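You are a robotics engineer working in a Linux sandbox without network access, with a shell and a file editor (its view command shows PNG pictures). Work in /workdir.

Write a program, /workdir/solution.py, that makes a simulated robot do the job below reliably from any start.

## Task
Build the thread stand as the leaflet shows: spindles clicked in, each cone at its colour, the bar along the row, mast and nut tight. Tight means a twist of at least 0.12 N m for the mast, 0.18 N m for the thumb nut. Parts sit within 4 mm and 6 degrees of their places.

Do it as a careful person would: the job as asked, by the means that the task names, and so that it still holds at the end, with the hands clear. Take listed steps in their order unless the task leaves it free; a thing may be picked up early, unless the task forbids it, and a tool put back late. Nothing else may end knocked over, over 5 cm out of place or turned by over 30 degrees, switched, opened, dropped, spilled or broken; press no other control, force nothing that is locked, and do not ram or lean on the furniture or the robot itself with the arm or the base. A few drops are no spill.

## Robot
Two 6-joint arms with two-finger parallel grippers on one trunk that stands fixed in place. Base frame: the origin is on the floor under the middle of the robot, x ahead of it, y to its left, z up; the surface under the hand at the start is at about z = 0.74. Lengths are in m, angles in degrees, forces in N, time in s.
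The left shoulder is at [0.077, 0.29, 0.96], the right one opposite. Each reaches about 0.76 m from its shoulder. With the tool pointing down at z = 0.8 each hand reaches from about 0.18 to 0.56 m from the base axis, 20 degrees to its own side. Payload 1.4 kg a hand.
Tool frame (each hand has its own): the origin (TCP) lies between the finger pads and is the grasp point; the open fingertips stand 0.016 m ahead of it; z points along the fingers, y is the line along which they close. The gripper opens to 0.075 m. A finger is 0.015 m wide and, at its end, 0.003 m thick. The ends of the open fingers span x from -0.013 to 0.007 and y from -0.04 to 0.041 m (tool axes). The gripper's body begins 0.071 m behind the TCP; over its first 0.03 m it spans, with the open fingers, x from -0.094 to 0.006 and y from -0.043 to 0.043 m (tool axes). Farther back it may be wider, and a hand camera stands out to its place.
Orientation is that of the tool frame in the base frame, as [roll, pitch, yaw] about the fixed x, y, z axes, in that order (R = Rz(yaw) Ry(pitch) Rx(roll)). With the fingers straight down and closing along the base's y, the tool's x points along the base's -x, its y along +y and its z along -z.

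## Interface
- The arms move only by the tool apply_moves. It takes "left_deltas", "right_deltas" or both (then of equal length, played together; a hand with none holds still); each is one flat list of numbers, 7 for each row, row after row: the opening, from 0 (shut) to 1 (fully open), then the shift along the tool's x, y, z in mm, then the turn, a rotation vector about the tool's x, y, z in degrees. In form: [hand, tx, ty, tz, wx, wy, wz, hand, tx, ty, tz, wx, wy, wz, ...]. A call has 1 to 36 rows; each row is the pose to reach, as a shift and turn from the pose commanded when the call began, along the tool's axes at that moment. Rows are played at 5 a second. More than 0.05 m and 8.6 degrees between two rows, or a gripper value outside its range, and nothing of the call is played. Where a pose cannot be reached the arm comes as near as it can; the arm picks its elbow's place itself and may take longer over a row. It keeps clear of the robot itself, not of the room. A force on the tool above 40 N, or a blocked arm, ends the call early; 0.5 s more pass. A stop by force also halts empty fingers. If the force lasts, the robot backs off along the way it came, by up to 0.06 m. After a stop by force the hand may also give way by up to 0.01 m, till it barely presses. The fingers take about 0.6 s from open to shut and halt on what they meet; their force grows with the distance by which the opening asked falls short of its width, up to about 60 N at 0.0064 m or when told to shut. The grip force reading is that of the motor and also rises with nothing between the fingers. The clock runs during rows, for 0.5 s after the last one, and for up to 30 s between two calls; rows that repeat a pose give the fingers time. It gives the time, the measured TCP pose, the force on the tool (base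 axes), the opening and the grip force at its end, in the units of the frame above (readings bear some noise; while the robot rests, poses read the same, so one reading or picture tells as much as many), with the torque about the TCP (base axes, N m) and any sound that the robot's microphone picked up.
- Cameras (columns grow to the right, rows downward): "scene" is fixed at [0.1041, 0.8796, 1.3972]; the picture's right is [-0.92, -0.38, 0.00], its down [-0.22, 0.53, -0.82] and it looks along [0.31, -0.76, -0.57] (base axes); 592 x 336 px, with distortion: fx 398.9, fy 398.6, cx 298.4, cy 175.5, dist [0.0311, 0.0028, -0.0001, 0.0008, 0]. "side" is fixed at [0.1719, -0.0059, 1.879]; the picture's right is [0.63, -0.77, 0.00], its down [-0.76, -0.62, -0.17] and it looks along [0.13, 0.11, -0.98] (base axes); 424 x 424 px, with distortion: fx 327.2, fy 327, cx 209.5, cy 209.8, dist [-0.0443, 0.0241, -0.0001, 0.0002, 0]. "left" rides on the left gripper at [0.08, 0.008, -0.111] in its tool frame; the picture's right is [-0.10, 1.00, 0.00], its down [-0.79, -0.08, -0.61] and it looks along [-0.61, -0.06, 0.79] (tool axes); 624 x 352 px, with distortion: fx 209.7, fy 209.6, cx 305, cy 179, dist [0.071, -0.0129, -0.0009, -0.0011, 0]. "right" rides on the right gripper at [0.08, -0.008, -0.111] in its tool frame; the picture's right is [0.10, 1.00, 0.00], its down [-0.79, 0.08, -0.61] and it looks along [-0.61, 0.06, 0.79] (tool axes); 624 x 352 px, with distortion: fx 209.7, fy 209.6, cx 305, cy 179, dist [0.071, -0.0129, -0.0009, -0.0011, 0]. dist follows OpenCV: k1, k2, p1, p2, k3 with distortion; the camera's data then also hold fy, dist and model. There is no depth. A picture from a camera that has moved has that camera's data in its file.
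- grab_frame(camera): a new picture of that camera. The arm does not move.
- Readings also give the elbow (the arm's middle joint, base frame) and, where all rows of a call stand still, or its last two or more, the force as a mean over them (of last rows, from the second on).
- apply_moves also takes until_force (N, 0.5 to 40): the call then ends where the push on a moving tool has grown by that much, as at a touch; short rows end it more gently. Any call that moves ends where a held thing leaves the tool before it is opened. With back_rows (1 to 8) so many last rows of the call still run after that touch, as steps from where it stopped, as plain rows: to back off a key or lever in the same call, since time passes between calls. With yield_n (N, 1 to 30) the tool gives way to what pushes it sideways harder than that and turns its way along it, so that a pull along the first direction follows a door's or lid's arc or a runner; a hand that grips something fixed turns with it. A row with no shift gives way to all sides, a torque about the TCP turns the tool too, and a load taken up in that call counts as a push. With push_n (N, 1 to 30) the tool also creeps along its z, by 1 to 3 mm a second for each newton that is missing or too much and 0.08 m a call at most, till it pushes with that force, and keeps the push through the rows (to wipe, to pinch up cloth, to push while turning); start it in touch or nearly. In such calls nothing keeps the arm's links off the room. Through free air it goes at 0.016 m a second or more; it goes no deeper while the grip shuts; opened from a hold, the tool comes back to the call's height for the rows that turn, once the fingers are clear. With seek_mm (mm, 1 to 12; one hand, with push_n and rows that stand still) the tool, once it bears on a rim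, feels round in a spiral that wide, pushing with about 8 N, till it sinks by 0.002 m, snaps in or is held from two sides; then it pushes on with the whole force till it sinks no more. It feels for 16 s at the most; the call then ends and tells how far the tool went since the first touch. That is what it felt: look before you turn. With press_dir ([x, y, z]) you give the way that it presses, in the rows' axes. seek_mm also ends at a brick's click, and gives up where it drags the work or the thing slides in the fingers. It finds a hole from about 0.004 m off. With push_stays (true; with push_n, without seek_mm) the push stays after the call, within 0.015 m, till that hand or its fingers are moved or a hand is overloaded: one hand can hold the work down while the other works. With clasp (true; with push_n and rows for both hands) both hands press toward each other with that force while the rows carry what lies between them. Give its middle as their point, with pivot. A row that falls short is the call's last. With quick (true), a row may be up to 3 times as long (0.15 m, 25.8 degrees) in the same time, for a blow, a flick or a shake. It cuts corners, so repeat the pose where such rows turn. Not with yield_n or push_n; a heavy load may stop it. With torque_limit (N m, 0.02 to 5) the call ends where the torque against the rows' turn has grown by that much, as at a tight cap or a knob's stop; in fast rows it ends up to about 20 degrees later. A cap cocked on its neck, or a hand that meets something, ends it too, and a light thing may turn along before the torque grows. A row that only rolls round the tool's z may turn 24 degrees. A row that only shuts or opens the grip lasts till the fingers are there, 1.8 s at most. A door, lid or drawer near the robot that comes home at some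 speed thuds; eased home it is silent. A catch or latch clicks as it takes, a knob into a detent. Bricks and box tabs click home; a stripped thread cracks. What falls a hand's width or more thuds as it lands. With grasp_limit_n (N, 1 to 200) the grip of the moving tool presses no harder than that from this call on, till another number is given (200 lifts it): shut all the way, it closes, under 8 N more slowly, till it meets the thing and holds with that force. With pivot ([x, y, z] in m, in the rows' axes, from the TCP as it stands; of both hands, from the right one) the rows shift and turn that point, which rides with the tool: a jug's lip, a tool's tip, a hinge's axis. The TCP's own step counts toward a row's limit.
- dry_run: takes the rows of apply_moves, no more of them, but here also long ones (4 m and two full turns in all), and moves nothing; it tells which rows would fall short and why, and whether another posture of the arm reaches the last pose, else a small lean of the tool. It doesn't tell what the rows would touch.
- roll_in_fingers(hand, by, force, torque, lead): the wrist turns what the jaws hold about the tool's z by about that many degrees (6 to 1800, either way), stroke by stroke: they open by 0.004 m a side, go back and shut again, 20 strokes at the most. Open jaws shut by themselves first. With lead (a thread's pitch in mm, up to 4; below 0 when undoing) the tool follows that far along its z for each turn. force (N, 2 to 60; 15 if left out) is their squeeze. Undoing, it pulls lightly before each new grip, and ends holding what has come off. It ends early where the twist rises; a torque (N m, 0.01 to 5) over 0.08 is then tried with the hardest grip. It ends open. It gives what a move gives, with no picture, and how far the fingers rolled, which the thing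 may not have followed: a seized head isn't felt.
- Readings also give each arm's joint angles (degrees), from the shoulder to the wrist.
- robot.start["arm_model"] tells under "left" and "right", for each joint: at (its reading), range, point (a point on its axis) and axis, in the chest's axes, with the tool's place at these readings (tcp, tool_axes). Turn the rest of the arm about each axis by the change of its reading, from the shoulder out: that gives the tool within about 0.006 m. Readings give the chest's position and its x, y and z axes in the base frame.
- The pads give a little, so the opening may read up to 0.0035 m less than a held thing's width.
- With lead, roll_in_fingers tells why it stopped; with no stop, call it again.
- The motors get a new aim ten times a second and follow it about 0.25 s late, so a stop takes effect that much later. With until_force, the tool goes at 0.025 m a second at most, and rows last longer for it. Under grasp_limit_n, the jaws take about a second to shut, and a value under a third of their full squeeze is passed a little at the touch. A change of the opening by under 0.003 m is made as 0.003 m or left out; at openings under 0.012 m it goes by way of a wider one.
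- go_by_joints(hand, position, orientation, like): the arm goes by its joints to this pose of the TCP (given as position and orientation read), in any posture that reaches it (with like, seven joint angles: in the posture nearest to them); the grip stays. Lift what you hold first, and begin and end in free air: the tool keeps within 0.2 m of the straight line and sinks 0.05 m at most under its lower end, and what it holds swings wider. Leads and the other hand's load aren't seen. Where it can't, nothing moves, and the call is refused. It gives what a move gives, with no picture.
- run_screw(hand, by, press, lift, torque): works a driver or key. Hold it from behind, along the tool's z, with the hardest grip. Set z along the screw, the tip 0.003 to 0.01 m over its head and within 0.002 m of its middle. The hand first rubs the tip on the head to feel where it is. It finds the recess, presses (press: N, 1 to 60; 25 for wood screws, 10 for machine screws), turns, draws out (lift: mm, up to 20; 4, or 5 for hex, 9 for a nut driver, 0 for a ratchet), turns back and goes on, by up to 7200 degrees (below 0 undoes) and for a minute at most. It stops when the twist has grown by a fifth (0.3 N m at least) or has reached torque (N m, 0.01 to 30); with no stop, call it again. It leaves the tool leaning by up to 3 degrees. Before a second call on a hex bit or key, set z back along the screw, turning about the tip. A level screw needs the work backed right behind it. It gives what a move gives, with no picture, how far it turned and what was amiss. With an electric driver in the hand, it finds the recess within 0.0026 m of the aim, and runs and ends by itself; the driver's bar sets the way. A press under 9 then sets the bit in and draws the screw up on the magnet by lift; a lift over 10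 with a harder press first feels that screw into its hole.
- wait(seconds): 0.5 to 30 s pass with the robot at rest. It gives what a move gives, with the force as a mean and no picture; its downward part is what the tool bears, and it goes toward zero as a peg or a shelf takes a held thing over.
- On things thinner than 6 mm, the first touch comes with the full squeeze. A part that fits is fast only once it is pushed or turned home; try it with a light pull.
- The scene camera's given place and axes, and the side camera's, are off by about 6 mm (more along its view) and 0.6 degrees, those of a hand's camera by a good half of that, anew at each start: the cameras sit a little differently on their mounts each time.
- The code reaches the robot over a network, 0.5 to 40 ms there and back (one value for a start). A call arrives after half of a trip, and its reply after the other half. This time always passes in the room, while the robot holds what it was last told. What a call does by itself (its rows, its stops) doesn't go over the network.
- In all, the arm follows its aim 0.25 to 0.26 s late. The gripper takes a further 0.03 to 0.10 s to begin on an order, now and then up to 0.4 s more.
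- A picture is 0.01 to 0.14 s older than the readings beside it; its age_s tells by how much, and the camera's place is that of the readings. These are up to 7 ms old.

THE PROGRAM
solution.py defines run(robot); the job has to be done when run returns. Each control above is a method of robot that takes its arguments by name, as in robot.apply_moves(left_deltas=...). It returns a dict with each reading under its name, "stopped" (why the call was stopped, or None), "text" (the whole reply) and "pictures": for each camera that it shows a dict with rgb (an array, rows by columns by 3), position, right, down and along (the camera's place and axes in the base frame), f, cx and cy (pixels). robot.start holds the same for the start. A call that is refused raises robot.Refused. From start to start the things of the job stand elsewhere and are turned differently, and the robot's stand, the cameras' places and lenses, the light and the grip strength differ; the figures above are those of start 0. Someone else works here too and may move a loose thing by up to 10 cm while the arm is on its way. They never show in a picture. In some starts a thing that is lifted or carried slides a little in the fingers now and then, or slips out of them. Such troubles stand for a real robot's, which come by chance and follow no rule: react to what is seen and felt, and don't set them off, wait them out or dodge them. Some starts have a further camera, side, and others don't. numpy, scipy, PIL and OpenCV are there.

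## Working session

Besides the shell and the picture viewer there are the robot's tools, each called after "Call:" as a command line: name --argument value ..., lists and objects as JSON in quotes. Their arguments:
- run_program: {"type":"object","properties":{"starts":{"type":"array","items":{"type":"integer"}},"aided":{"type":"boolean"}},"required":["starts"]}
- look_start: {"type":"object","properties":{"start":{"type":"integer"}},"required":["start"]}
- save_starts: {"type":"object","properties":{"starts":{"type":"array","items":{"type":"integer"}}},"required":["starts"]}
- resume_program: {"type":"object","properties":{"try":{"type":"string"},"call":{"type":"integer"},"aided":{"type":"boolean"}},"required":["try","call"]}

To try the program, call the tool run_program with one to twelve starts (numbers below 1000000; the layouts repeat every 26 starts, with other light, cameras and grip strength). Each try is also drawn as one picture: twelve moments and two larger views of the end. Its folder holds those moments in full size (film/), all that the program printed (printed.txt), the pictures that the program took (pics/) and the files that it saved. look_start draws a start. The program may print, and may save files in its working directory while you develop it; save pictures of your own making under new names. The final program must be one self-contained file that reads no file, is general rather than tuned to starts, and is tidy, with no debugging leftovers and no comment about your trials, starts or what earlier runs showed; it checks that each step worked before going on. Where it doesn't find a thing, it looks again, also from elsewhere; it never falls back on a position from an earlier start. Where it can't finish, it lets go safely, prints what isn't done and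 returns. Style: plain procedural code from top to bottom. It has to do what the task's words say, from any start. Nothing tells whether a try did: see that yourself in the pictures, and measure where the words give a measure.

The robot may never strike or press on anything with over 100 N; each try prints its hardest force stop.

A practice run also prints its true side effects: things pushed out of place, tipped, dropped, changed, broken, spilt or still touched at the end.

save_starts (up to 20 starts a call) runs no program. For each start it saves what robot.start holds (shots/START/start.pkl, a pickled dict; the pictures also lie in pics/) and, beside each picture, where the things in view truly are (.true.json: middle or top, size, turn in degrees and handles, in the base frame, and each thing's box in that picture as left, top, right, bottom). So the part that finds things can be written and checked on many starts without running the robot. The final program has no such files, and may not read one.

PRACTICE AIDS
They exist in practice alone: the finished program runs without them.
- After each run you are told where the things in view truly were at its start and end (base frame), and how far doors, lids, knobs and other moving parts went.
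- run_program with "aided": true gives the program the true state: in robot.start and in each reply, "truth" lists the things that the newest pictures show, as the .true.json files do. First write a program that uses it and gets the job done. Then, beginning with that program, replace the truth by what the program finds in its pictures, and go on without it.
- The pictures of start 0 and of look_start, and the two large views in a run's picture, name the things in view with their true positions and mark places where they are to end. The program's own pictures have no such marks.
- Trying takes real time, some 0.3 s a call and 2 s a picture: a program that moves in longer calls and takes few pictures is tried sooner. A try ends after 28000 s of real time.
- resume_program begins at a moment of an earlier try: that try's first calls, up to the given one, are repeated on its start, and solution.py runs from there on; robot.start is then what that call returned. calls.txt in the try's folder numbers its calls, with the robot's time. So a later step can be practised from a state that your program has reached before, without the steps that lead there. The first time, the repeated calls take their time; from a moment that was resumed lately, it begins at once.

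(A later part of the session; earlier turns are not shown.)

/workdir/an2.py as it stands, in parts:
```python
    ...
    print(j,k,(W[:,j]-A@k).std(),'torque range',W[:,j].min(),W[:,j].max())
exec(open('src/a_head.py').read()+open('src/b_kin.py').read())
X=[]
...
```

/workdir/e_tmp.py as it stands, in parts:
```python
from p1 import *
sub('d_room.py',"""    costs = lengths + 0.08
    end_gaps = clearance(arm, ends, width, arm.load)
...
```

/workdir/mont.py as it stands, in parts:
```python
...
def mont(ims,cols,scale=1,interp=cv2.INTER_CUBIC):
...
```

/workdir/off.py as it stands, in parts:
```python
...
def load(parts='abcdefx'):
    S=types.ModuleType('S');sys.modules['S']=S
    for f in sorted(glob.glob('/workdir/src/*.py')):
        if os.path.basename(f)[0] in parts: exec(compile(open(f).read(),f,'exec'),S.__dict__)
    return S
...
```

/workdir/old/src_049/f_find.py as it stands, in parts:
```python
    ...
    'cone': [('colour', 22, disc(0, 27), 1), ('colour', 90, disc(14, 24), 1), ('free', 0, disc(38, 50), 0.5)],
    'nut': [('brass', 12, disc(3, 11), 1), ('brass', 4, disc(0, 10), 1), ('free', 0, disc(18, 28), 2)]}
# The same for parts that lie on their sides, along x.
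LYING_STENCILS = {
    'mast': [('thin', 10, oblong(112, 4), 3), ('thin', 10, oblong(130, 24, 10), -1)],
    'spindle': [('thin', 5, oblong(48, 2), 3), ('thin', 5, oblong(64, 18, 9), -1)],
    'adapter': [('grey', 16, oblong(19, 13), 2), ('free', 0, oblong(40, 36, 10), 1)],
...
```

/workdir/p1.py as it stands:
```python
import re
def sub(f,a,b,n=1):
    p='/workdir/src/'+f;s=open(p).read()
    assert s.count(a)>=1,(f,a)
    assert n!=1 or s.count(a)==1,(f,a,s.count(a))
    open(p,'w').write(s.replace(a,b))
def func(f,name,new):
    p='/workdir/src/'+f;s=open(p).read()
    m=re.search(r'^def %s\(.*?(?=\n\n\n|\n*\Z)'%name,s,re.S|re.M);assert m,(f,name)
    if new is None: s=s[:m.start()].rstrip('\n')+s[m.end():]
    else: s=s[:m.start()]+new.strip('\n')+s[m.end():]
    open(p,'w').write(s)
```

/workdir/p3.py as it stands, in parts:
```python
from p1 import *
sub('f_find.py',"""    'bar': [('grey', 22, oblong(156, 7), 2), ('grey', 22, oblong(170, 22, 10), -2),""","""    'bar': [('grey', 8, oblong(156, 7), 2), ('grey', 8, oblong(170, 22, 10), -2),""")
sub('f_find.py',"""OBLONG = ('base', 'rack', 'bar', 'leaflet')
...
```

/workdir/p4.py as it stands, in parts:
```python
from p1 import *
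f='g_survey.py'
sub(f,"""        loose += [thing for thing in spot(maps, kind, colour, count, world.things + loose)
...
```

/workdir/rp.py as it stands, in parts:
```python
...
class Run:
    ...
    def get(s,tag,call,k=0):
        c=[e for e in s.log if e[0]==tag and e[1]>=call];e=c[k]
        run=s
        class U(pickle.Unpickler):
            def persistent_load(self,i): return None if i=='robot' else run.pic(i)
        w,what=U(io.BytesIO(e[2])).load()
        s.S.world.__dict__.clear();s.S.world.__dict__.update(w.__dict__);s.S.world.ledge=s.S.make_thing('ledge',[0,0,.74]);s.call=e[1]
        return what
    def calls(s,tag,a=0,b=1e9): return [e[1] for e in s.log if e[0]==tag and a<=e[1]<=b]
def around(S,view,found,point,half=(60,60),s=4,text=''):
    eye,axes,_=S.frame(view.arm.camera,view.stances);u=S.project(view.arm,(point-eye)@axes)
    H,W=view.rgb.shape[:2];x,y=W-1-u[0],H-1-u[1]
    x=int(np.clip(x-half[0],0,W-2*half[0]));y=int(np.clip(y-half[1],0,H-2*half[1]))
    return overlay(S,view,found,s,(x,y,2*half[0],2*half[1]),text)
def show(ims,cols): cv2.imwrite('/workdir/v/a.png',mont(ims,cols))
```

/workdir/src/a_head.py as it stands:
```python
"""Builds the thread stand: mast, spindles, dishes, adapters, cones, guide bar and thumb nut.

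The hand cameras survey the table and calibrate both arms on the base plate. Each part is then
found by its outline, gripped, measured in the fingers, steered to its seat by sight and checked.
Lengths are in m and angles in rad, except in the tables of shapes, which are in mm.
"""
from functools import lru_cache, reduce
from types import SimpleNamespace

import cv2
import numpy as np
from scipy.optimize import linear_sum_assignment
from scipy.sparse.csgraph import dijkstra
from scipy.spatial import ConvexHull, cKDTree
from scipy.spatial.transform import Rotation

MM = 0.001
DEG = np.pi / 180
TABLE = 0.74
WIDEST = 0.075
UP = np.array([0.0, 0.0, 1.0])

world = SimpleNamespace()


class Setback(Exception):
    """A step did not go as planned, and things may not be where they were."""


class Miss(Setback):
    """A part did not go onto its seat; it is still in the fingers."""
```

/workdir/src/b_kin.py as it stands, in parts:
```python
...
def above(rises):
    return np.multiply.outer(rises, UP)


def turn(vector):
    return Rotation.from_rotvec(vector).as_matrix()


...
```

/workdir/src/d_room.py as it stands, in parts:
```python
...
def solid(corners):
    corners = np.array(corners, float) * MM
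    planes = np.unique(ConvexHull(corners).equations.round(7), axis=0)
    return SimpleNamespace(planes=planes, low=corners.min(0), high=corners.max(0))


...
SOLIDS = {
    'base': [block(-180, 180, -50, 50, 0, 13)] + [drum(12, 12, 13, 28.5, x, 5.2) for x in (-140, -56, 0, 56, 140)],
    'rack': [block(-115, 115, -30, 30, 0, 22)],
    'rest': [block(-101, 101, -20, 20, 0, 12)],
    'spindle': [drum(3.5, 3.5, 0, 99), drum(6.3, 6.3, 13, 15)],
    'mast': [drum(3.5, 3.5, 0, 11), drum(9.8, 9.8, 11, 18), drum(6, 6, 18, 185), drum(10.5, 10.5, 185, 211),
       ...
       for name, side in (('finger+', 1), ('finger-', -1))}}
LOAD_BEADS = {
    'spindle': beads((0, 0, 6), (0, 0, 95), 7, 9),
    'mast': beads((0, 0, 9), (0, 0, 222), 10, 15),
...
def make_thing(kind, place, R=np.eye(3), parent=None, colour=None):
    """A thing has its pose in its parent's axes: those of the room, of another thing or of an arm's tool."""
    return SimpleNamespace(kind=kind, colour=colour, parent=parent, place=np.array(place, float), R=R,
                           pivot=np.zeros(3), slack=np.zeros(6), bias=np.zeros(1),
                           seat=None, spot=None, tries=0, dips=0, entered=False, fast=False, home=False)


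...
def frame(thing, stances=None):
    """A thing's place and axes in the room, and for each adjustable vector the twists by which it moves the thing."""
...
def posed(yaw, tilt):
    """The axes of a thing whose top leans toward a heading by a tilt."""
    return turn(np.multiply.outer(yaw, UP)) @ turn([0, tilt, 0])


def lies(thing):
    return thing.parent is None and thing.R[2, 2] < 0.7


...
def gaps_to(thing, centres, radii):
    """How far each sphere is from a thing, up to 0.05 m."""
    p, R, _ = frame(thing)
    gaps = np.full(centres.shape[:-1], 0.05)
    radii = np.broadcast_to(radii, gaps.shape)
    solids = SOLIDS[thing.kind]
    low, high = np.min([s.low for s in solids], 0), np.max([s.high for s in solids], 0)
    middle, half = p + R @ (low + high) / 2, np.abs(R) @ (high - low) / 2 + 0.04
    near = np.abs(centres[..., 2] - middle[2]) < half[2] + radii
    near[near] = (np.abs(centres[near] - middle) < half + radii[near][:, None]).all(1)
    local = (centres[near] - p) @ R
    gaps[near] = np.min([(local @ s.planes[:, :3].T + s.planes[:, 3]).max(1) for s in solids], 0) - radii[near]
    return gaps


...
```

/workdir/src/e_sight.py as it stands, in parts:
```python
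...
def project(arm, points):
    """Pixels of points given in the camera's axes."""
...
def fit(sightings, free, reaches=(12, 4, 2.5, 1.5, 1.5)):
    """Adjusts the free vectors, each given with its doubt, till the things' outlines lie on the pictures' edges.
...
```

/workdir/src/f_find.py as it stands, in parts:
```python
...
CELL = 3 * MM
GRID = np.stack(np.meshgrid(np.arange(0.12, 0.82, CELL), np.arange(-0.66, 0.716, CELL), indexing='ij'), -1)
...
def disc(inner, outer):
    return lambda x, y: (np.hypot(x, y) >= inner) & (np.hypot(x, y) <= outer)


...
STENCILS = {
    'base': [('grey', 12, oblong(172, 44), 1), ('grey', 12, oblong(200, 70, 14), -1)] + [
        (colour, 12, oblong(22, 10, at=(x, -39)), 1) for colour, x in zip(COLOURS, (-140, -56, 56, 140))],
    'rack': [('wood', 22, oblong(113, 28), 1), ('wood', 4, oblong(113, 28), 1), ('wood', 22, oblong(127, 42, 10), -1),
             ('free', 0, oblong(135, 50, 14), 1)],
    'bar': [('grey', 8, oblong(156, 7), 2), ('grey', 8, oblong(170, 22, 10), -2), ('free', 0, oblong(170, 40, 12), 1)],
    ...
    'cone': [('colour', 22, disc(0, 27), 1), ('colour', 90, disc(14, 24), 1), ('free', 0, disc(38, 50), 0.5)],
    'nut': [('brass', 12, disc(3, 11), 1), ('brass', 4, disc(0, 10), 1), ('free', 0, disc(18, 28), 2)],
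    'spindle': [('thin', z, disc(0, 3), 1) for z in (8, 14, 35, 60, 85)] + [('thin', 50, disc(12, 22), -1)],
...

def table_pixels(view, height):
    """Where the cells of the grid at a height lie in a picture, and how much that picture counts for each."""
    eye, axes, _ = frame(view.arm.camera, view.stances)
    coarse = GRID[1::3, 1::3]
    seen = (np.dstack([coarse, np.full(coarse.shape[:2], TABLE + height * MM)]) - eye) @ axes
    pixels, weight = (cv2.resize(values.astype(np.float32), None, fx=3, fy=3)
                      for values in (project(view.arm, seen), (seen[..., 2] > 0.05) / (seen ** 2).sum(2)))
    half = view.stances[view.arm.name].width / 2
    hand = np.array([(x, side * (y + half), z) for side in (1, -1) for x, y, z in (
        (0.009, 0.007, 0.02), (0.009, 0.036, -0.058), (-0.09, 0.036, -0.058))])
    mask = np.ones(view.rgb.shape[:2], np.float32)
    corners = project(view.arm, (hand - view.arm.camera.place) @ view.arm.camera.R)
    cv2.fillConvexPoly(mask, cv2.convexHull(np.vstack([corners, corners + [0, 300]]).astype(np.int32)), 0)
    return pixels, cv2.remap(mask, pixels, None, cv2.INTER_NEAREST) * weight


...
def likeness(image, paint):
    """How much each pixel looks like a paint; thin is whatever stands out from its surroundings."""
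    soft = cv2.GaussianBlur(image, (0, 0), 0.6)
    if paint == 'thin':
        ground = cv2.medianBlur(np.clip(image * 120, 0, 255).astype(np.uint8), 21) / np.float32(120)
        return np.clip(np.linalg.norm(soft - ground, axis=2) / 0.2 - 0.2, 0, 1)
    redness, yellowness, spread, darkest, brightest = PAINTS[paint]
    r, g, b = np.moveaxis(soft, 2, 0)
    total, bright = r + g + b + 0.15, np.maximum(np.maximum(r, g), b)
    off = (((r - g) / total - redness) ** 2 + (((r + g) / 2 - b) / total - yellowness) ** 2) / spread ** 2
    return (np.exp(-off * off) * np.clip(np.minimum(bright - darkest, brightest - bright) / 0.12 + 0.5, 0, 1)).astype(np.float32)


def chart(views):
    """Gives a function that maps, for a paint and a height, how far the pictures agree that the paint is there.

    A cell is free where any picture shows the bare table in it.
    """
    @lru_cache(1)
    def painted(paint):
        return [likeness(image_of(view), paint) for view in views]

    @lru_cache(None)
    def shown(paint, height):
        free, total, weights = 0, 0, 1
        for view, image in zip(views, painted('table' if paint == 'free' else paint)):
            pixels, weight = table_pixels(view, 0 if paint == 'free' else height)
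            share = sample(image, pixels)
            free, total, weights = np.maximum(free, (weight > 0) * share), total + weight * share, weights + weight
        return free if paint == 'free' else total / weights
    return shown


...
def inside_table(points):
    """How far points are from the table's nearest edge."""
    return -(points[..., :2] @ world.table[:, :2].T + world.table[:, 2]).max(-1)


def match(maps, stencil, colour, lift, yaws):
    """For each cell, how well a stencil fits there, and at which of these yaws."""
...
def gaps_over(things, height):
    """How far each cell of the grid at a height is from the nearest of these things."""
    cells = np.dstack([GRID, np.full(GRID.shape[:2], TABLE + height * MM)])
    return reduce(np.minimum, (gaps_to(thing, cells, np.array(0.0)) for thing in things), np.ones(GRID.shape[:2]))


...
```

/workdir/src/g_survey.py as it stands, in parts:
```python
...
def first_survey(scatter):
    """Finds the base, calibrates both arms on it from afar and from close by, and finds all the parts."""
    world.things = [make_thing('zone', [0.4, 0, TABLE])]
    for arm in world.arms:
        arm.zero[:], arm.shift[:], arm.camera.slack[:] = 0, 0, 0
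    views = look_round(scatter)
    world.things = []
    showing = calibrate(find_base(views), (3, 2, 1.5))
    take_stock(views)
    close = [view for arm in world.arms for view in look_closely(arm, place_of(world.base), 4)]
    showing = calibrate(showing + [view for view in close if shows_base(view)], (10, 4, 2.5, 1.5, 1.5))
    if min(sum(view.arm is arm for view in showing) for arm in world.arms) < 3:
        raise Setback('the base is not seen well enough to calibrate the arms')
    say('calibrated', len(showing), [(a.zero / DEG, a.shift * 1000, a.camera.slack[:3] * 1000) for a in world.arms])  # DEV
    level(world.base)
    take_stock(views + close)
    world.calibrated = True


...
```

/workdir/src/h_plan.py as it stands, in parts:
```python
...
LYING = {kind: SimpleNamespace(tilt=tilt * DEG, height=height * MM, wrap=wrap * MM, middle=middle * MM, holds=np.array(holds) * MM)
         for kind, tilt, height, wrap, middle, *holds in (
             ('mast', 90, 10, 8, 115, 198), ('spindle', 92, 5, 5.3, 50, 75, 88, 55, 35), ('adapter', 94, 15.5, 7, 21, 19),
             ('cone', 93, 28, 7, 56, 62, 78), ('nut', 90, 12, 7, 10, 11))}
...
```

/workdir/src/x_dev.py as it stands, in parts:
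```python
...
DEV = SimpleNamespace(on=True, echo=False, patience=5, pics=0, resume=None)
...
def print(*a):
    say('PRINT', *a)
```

View /workdir/v/a.png

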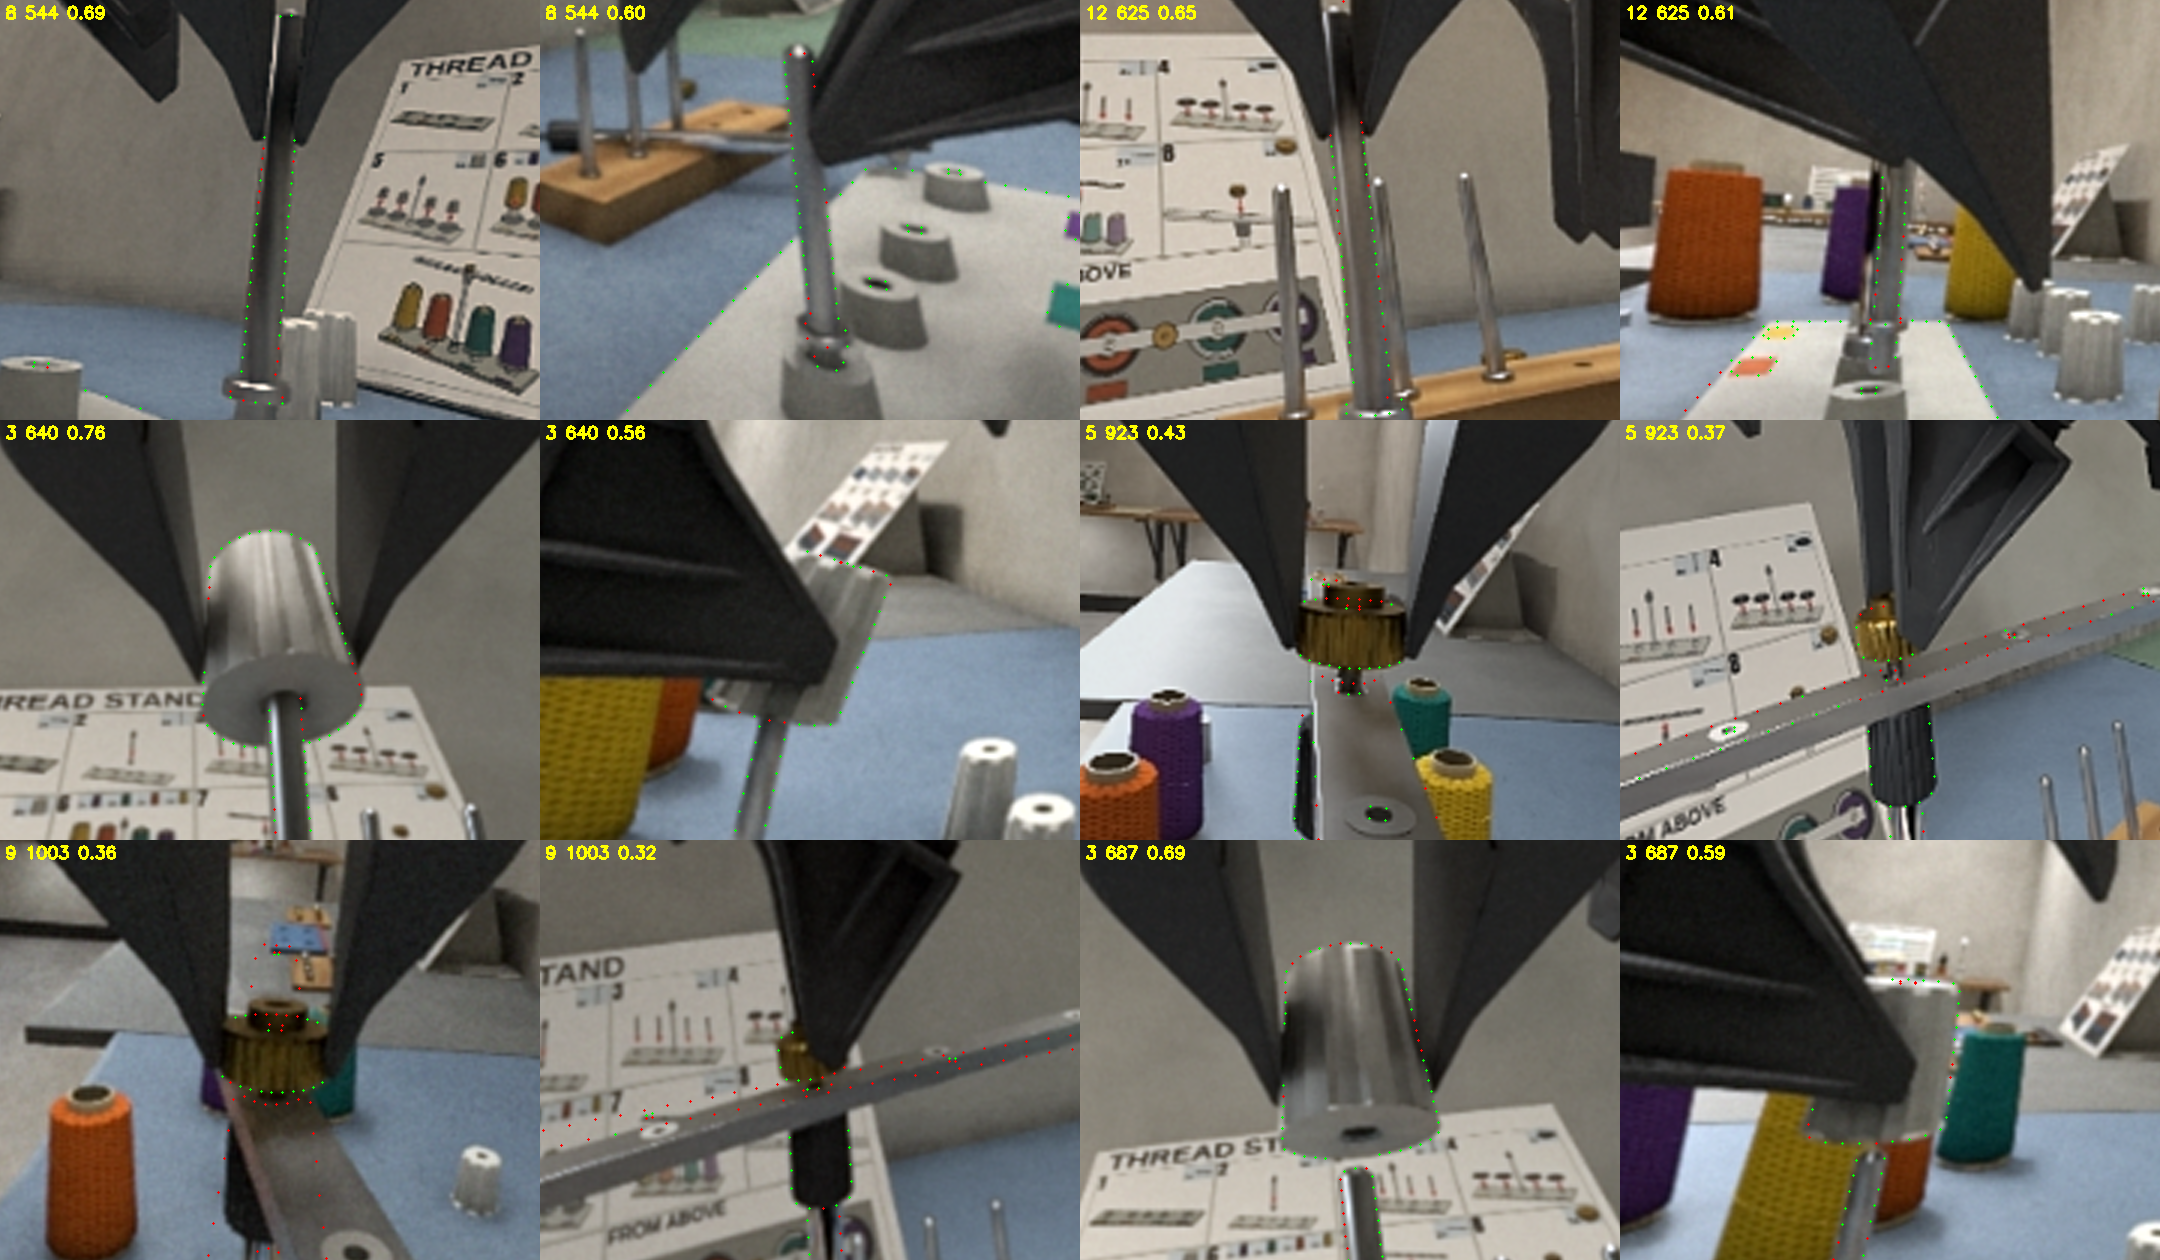

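```bash
cd /workdir; cp -r src old/src_050; cat > p5.py <<'E'
from p1 import *
import re
sub('d_room.py',"return SimpleNamespace(planes=planes, low=corners.min(0), high=corners.max(0))","return SimpleNamespace(planes=planes, corners=corners)")
sub('d_room.py',"""    solids = SOLIDS[thing.kind]
    low, high = np.min([s.low for s in solids], 0), np.max([s.high for s in solids], 0)
""","""    solids, (low, high) = SOLIDS[thing.kind], BOUNDS[thing.kind]
""")
sub('d_room.py',"LOAD_BEADS = {\n","""CORNERS = {kind: np.vstack([shape.corners for shape in shapes]) for kind, shapes in SOLIDS.items()}
BOUNDS = {kind: np.array([corners.min(0), corners.max(0)]) for kind, corners in CORNERS.items()}
LOAD_BEADS = {
""")
sub('d_room.py',"""def lies(thing):
    return thing.parent is None and thing.R[2, 2] < 0.7
""","""def has_toppled(thing):
    return thing.parent is None and thing.R[2, 2] < 0.7


def lies(thing):
    return has_toppled(thing) and thing.R[2, 2] > -0.7


def middle_of(thing):
    p, R, _ = frame(thing)
    return p + R @ BOUNDS[thing.kind].mean(0)


def centred(like, middle, R, ground=None):
    \"\"\"A part like another one, with its middle at a place, or over it and its lowest point on a ground.\"\"\"
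    part = make_thing(like.kind, middle - R @ BOUNDS[like.kind].mean(0), R, colour=like.colour)
    part.pivot, part.grounded = BOUNDS[like.kind].mean(0), ground is not None
    if part.grounded:
        part.place[2] = ground - (CORNERS[like.kind] @ R[2]).min()
    return part
""")
s=open('src/f_find.py').read()
a=s.index("    'nut': [('brass', 12, disc(3, 11)");b=s.index("\n\n\ndef table_pixels")
s=s[:a]+"""    'nut': [('brass', 12, disc(3, 11), 1), ('brass', 4, disc(0, 10), 1), ('free', 0, disc(18, 28), 2)]}
# Heights (mm) at which fallen parts are sought, and the paints by which they show.
LEVELS = np.arange(4, 101, 6)
SIGNS = {'mast': ['thin'], 'spindle': ['thin'], 'dish': ['dark'], 'adapter': ['grey', 'thin'], 'cone': ['colour'],
         'bar': ['grey', 'thin'], 'nut': ['brass']}"""+s[b:]
open('src/f_find.py','w').write(s)
func('f_find.py','table_pixels','''
def open_pixels(view, known=()):
    """1 where neither the hand nor one of the known things covers a picture."""
    eye, axes, _ = frame(view.arm.camera, view.stances)
    half = view.stances[view.arm.name].width / 2
    hand = np.array([(x, side * (y + half), z) for side in (1, -1) for x, y, z in (
        (0.009, 0.007, 0.02), (0.009, 0.036, -0.058), (-0.09, 0.036, -0.058))])
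    hand = project(view.arm, (hand - view.arm.camera.place) @ view.arm.camera.R)
    shapes = [(shape.corners @ R.T + p - eye) @ axes for thing in known for p, R, _ in [frame(thing)] for shape in SOLIDS[thing.kind]]
    mask = np.ones(view.rgb.shape[:2], np.float32)
    for corners in [np.vstack([hand, hand + [0, 300]])] + [project(view.arm, seen) for seen in shapes if seen[:, 2].min() > 0.03]:
        cv2.fillConvexPoly(mask, cv2.convexHull(corners.round().astype(np.int32)), 0)
    return cv2.erode(mask, np.ones((5, 5))) if known else mask


def table_pixels(view, height, known=()):
    """Where the cells of the grid at a height lie in a picture, and how much that picture counts for each."""
    eye, axes, _ = frame(view.arm.camera, view.stances)
    coarse = GRID[1::3, 1::3]
    seen = (np.dstack([coarse, np.full(coarse.shape[:2], TABLE + height * MM)]) - eye) @ axes
    pixels, weight = (cv2.resize(values.astype(np.float32), None, fx=3, fy=3)
                      for values in (project(view.arm, seen), (seen[..., 2] > 0.05) / (seen ** 2).sum(2)))
    return pixels, cv2.remap(open_pixels(view, known), pixels, None, cv2.INTER_NEAREST) * weight
''')
sub('f_find.py',"def chart(views):","def chart(views, known=()):")
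sub('f_find.py',"    A cell is free where any picture shows the bare table in it.\n","    A cell is free where any picture shows the bare table in it. Known things are left out of the pictures.\n")
sub('f_find.py',"table_pixels(view, 0 if paint == 'free' else height)","table_pixels(view, 0 if paint == 'free' else height, known)")
sub('f_find.py',"astype(np.uint8), 21)","astype(np.uint8), 27)")
func('f_find.py','without',None)
func('f_find.py','spot','''
def spot(maps, kind, colour=None, count=1, known=(), lifts=(0,)):
    """The best fitting places for standing things of a kind, where no known ones are; each has a score."""
    yaws = np.arange(-180, 0, 3.0) * DEG if kind in ('rack', 'bar') else np.zeros(1)
    yaws = np.arange(-135, -44, 3.0) * DEG if kind in ('base', 'leaflet') else yaws
    scores, yaws = np.swapaxes([match(maps, STENCILS[kind], colour, lift, yaws) for lift in lifts], 0, 1)
    for score, lift in zip(scores, lifts):
        score[gaps_over(known, lift + 14) < 12 * MM] = 0
    found = []
    for _ in range(count):
        best = np.unravel_index(scores.argmax(), scores.shape)
        thing = make_thing(kind, [*GRID[best[1:]], TABLE + lifts[best[0]] * MM], posed(yaws[best], 0), colour=colour)
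        thing.score = scores[best]
        scores[:, np.linalg.norm(GRID - thing.place[:2], axis=2) < 0.04] = 0
        found.append(thing)
    return found


def news(maps, paint, size):
    """For each cell at each level, how much more of a paint there is than at first, in patches of about a size."""
    more = np.array([maps(paint, level) - 0.8 * cv2.dilate(world.first_maps(paint, level), np.ones((3, 3))) for level in LEVELS])
    more = more.clip(0) * (inside_table(GRID) > 0.01)
    near, wide = (gaussian_filter(more, (0, spread / CELL, spread / CELL)) for spread in (size / 4, size * 1.5))
    return near - 0.7 * wide


def spot_fallen(maps, like, paint, count):
    """The poses in which a part covers the most of what is new, found by drawing and varying poses at random."""
    beads, draw, found = LOAD_BEADS[like.kind], world.random, []
    volume, own = news(maps, paint, beads[0, 3]), beads[:, :3] - BOUNDS[like.kind].mean(0)
    origin, cell = np.r_[GRID[0, 0], TABLE + LEVELS[0] * MM], np.array([CELL, CELL, (LEVELS[1] - LEVELS[0]) * MM])
    volume, tries = np.moveaxis(volume, 0, 2), 20000
    for _ in range(count):
        odds = volume.clip(1e-3).ravel().astype(float) ** 4
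        middles = origin + cell * np.column_stack(np.unravel_index(draw.choice(odds.size, tries, p=odds / odds.sum()), volume.shape))
        tilts = draw.choice([0, 90, 90] if like.kind in LYING else [0], tries) + draw.normal(0, 12, tries) * draw.random(tries)
        yaws = draw.uniform(0, 2 * np.pi, (2, tries))
        axes = turn(above(yaws[0])) @ turn(np.outer(tilts * DEG, [0, 1, 0])) @ turn(above(yaws[1]))
        for spread in (1, 0.7, 0.5, 0.3, 0.2, 0):
            points = middles[:, None] + own @ np.swapaxes(axes, 1, 2)
            scores = map_coordinates(volume, ((points - origin) / cell).T, order=1, mode='nearest').mean(0)
            scores -= 30 * (TABLE + 3 * MM - points[..., 2].min(1)).clip(0)
            best = np.argsort(-scores)[:150].repeat(20)
            middles = middles[best] + spread * draw.normal(0, 3 * MM, (len(best), 3))
            middles += spread * axes[best, :, np.ptp(own, axis=0).argmax()] * draw.normal(0, 0.15 * np.ptp(own), (len(best), 1))
            axes = turn(spread * draw.normal(0, 4 * DEG, (len(best), 3))) @ axes[best]
        found.append(centred(like, middles[0], axes[0]))
        found[-1].score = scores.max()  # DEV
        volume[np.linalg.norm(GRID[:, :, None] - points[best[0], :, :2], axis=3).min(2) < 0.012 + beads[0, 3]] = 0
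    return found
''')
sub('a_head.py',"from scipy.optimize","from scipy.ndimage import gaussian_filter, map_coordinates\nfrom scipy.optimize")
sub('g_survey.py',"    world.calibrated = True\n","    world.first_maps, world.calibrated = chart(views), True\n")
E
python3 p5.py; cat > fall.py <<'E'
from rp import *
import time
S=load('abcdefghijx');S.DEV.on=False
CASES=[(0,110,'mast'),(1,100,'mast'),(2,100,'mast'),(3,100,'mast'),(5,100,'mast'),(6,100,'mast'),(7,100,'mast'),(8,100,'mast'),(9,100,'mast'),(10,100,'mast'),(12,100,'mast'),
(0,280,'spindle'),(2,300,'spindle'),(3,290,'spindle'),(4,310,'spindle'),(5,380,'spindle'),(6,290,'spindle'),(7,270,'spindle'),(8,310,'spindle'),(10,300,'spindle'),(12,360,'spindle'),('049_start0',100,'spindle'),('049_start3',110,'spindle'),('049_start4',100,'spindle'),
(2,540,'dish'),(3,420,'dish'),(6,510,'dish'),(2,660,'adapter'),(3,540,'adapter'),(6,640,'adapter'),(9,530,'adapter'),('049_start6',190,'adapter'),('049_start8',200,'adapter'),('049_start10',200,'cone'),
(4,1090,'nut'),(5,850,'nut'),(9,790,'nut'),('049_start12',300,'nut'),(12,810,'bar')]
def setup(n,c):
    R=Run(n if isinstance(n,str) else '050_start%d'%n,S)
    first,=R.get('stock',0,1);first=[v for v in first if v.call<=R.calls('stock')[0]]
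    views,=R.get('seek',c)
    for v in first:v.arm=S.world.arms[v.arm.name=='right']
    S.world.first_maps=S.chart(first);S.world.first_views=first
    return R,views
def good_views(views,pt):
    def inside(v):
        eye,axes,_=S.frame(v.arm.camera,v.stances);u=S.project(v.arm,(pt-eye)@axes);return 60<u[0]<564 and 40<u[1]<310 and S.open_pixels(v)[int(u[1]),int(u[0])]>0
    return sorted([v for v in views if inside(v)],key=lambda v:np.linalg.norm(S.frame(v.arm.camera,v.stances)[0]-pt))
def picture(views,p,text,k=0):
    pt=S.middle_of(p);vs=good_views(views,pt)
    if not vs:return np.zeros((280,360,3),np.uint8)
    v=vs[min(k,len(vs)-1)]
    found=S.fit([(v,[p])],[(p.slack,1e-7)],(2,))
    return around(S,v,found,pt,(90,70),2,text)
E
cat > w17.py <<'E'
from fall import *
ims=[]
for n,c,kind in eval('CASES[%s]'%sys.argv[1]):
    R,views=setup(n,c);t=time.time()
    S.world.things=[x for x in S.world.things if not(x.kind==kind and x.parent is None and (x.borne<.6 or kind in('nut','bar')) and kind!='cone')]
    like=S.make_thing(kind,[0,0,0],colour=([c for c in S.COLOURS if all(x.colour!=c for x in S.world.things)]+[None])[0] if kind=='cone' else None)
    maps=S.chart(views,[x for x in S.world.things if x.kind in S.PARTS])
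    g=[x for paint in S.SIGNS[kind] for x in S.spot_fallen(maps,like,like.colour if paint=='colour' else paint,3)]
    print(n,R.call,kind,' '.join('%.2f(%d,%d,%d;%d)'%(x.score,*(S.middle_of(x)*1000-[0,0,740]),np.arccos(x.R[2,2])/S.DEG) for x in g),'%.0fs'%(time.time()-t),flush=True)
    ims.append(picture(views,g[0],'%s %s'%(n,kind)))
cv2.imwrite('v/%s.png'%sys.argv[2],mont(ims,5))
E
export OMP_NUM_THREADS=1 OPENBLAS_NUM_THREADS=1; (python3 w17.py :20 a > v/a.txt 2>&1 &  python3 w17.py 20: b > v/b.txt 2>&1; wait); cat v/a.txt v/b.txt | cut -c1-170
```

```text
0 114 mast 0.51(450,49,4;90) 0.36(470,-474,107;89) 0.33(441,576,107;93) 4s
1 100 mast 0.62(419,212,209;0) 0.58(774,-72,192;0) 0.33(286,-581,122;64) 3s
2 110 mast 0.44(467,-473,104;89) 0.34(305,639,112;100) 0.33(540,-500,57;90) 4s
3 117 mast 0.38(281,597,104;88) 0.47(221,430,166;3) 0.32(297,-550,107;91) 4s
5 110 mast 0.43(462,-306,6;91) 0.42(339,-567,93;90) 0.35(323,581,131;113) 4s
6 109 mast 0.43(473,-88,3;89) 0.36(315,-569,98;85) 0.35(421,556,81;89) 3s
7 111 mast 0.27(607,-130,4;89) 0.25(576,-400,101;89) 0.23(314,-510,75;71) 3s
8 108 mast 0.40(286,-572,103;89) 0.34(285,-599,57;90) 0.31(524,-537,103;91) 3s
9 105 mast 0.45(425,-279,3;89) 0.33(432,577,110;93) 0.31(479,602,75;89) 3s
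10 105 mast 0.37(321,-600,122;75) 0.35(484,-257,58;66) 0.31(406,509,101;89) 3s
12 112 mast 0.35(277,-605,112;74) 0.30(376,-180,6;91) 0.29(501,567,113;79) 3s
0 290 spindle 0.61(312,396,147;0) 0.50(748,5,139;2) 0.45(455,-10,3;90) 3s
2 319 spindle 0.63(753,5,144;0) 0.52(370,518,76;26) 0.56(564,-113,150;0) 3s
3 296 spindle 0.62(180,611,126;2) 0.67(159,-544,146;0) 0.59(248,609,148;5) 4s
4 320 spindle 0.63(738,-20,146;0) 0.56(415,125,143;0) 0.55(804,22,153;1) 4s
5 393 spindle 0.57(343,-160,3;89) 0.62(243,581,156;0) 0.49(310,582,143;4) 4s
6 310 spindle 0.61(409,351,143;1) 0.56(675,17,143;0) 0.55(400,417,143;0) 4s
7 274 spindle 0.50(798,41,160;0) 0.45(783,14,145;0) 0.48(288,-509,146;0) 3s
8 334 spindle 0.56(203,159,144;0) 0.49(412,-585,104;86) 0.48(759,17,145;0) 3s
10 307 spindle 0.63(305,-608,147;1) 0.65(224,-608,141;0) 0.63(250,-608,138;3) 3s
12 374 spindle 0.62(204,545,144;0) 0.60(229,545,137;1) 0.60(270,543,150;1) 4s
049_start0 112 spindle 0.65(216,-504,144;0) 0.55(663,-2,155;0) 0.53(420,447,146;0) 4s
049_start3 122 spindle 0.67(437,246,48;1) 0.63(284,611,141;3) 0.62(317,610,146;0) 4s
049_start4 115 spindle 0.57(446,341,147;0) 0.55(293,618,104;86) 0.64(746,-15,152;2) 4s
2 565 dish 0.35(617,22,20;41) 0.23(428,-109,25;39) 0.18(563,-11,46;46) 3s
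3 440 dish 0.48(411,9,16;11) 0.31(593,-91,20;34) 0.13(537,-43,79;32) 3s
6 518 dish 0.47(418,-52,25;14) 0.29(517,0,25;37) 0.26(745,-125,93;34) 3s
2 682 adapter 0.72(497,155,12;111) 0.53(242,621,112;1) 0.54(594,-18,21;129) 0.65(494,140,3;87) 0.63(623,22,10;126) 0.60(485,173,8;78) 5s
3 543 adapter 0.65(793,-10,96;15) 0.64(177,481,88;53) 0.64(513,152,21;38) 0.62(588,-93,9;42) 0.60(373,105,33;34) 0.55(420,1,31;67) 5s
6 654 adapter 0.71(340,75,12;67) 0.63(795,-4,84;20) 0.61(445,-145,10;90) 0.68(431,-170,6;109) 0.68(521,-6,6;109) 0.67(325,68,13;19) 6s
9 540 adapter 0.77(498,-97,30;21) 0.61(797,-2,112;0) 0.61(531,-86,6;109) 0.65(499,-96,3;89) 0.61(786,-85,72;109) 0.51(399,-45,15;89) 6s
049_start6 206 adapter 0.76(501,245,24;69) 0.62(791,-2,91;4) 0.50(278,584,109;0) 0.67(499,245,31;70) 0.54(468,214,41;15) 0.53(528,272,3;89) 6s
049_start8 214 adapter 0.74(491,173,27;124) 0.56(797,5,96;17) 0.50(536,567,34;92) 0.69(493,180,30;109) 0.57(369,-152,18;70) 0.50(322,-202,10;32) 7s
049_start10 219 cone 0.68(391,256,24;132) 0.30(353,339,137;0) 0.27(359,200,130;0) 3s
4 1107 nut 0.76(593,0,3;100) 0.36(276,188,4;99) 0.35(531,-39,21;85) 3s
5 856 nut 0.72(590,-377,3;92) 0.51(573,-360,21;10) 0.37(308,120,2;4) 3s
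9 801 nut 0.73(639,-478,3;97) 0.44(621,-459,21;78) 0.39(300,-29,3;92) 3s
049_start12 315 nut 0.79(353,-344,2;11) 0.52(326,-401,94;86) 0.40(339,-378,58;87) 3s
12 821 bar 0.61(470,296,9;12) 0.32(623,567,34;9) 0.27(488,512,114;4) 0.40(467,299,9;6) 0.29(177,349,100;5) 0.26(336,567,103;8) 6s
```

```bash
cd /workdir; wc -l src/*.py; ls; cat src/a_head.py
```

```text
    32 src/a_head.py
   142 src/b_kin.py
   138 src/c_motion.py
   281 src/d_room.py
   263 src/e_sight.py
   196 src/f_find.py
   263 src/g_survey.py
   258 src/h_plan.py
   556 src/i_steps.py
   129 src/j_run.py
    55 src/x_dev.py
  2313 total
an1.py
an2.py
an3.py
basefit.py
brief.sh
build.py
cal2.py
calfit.py
cam.py
carve.py
col1.py
crop.py
e1.py
e10.py
e11.py
e12.py
e13.py
e14.py
e15.py
e2.py
e3.py
e4.py
e5.py
e6.py
e7.py
e8.py
e9.py
e_1.py
e_2.py
e_3.py
e_4.py
e_5.py
e_tmp.py
fake.py
fall.py
fing.pkl
fing.py
hull0.npy
hull1.npy
kin.py
lay.py
lg.sh
lib0.py
lib1.py
lint.py
m_drop.py
m_fall.py
m_tmp.py
meas.py
mk.py
models.pkl
mon.sh
mont.py
off.py
old
p1.py
p2.py
p3.py
p4.py
p5.py
pics
plan.py
play.py
plot.py
rp.py
runs
shots
show.py
solution.py
src
start0
stiff.py
t1.py
t10.py
t11.py
t2.py
t3.py
t4.py
t5.py
t5a.txt
t6.py
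t7.py
t8.py
t9.py
t_s.py
t_survey.py
u1.py
u10.py
u11.py
u12.py
u13.py
u14.py
u15.py
u16.py
u17.py
u18.py
u19.py
u2.py
u20.py
u21.py
u22.py
u23.py
u3.py
u4.py
u5.py
u6.py
u7.py
u8.py
u9.py
v
w1.py
w10.py
w11.py
w12.py
w13.py
w14.py
w15.py
w16.py
w17.py
w2.py
w2_043_start16.pkl
w2_043_start19.pkl
w2a.txt
w2b.txt
w3.py
w4.py
w5.py
w6.py
w7.py
w8.py
w9.py
"""Builds the thread stand: mast, spindles, dishes, adapters, cones, guide bar and thumb nut.

The hand cameras survey the table and calibrate both arms on the base plate. Each part is then
found by its outline, gripped, measured in the fingers, steered to its seat by sight and checked.
Lengths are in m and angles in rad, except in the tables of shapes, which are in mm.
"""
from functools import lru_cache, reduce
from types import SimpleNamespace

import cv2
import numpy as np
from scipy.ndimage import gaussian_filter, map_coordinates
from scipy.optimize import linear_sum_assignment
from scipy.sparse.csgraph import dijkstra
from scipy.spatial import ConvexHull, cKDTree
from scipy.spatial.transform import Rotation

MM = 0.001
DEG = np.pi / 180
TABLE = 0.74
WIDEST = 0.075
UP = np.array([0.0, 0.0, 1.0])

world = SimpleNamespace()


class Setback(Exception):
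    """A step did not go as planned, and things may not be where they were."""


class Miss(Setback):
    """A part did not go onto its seat; it is still in the fingers."""
```

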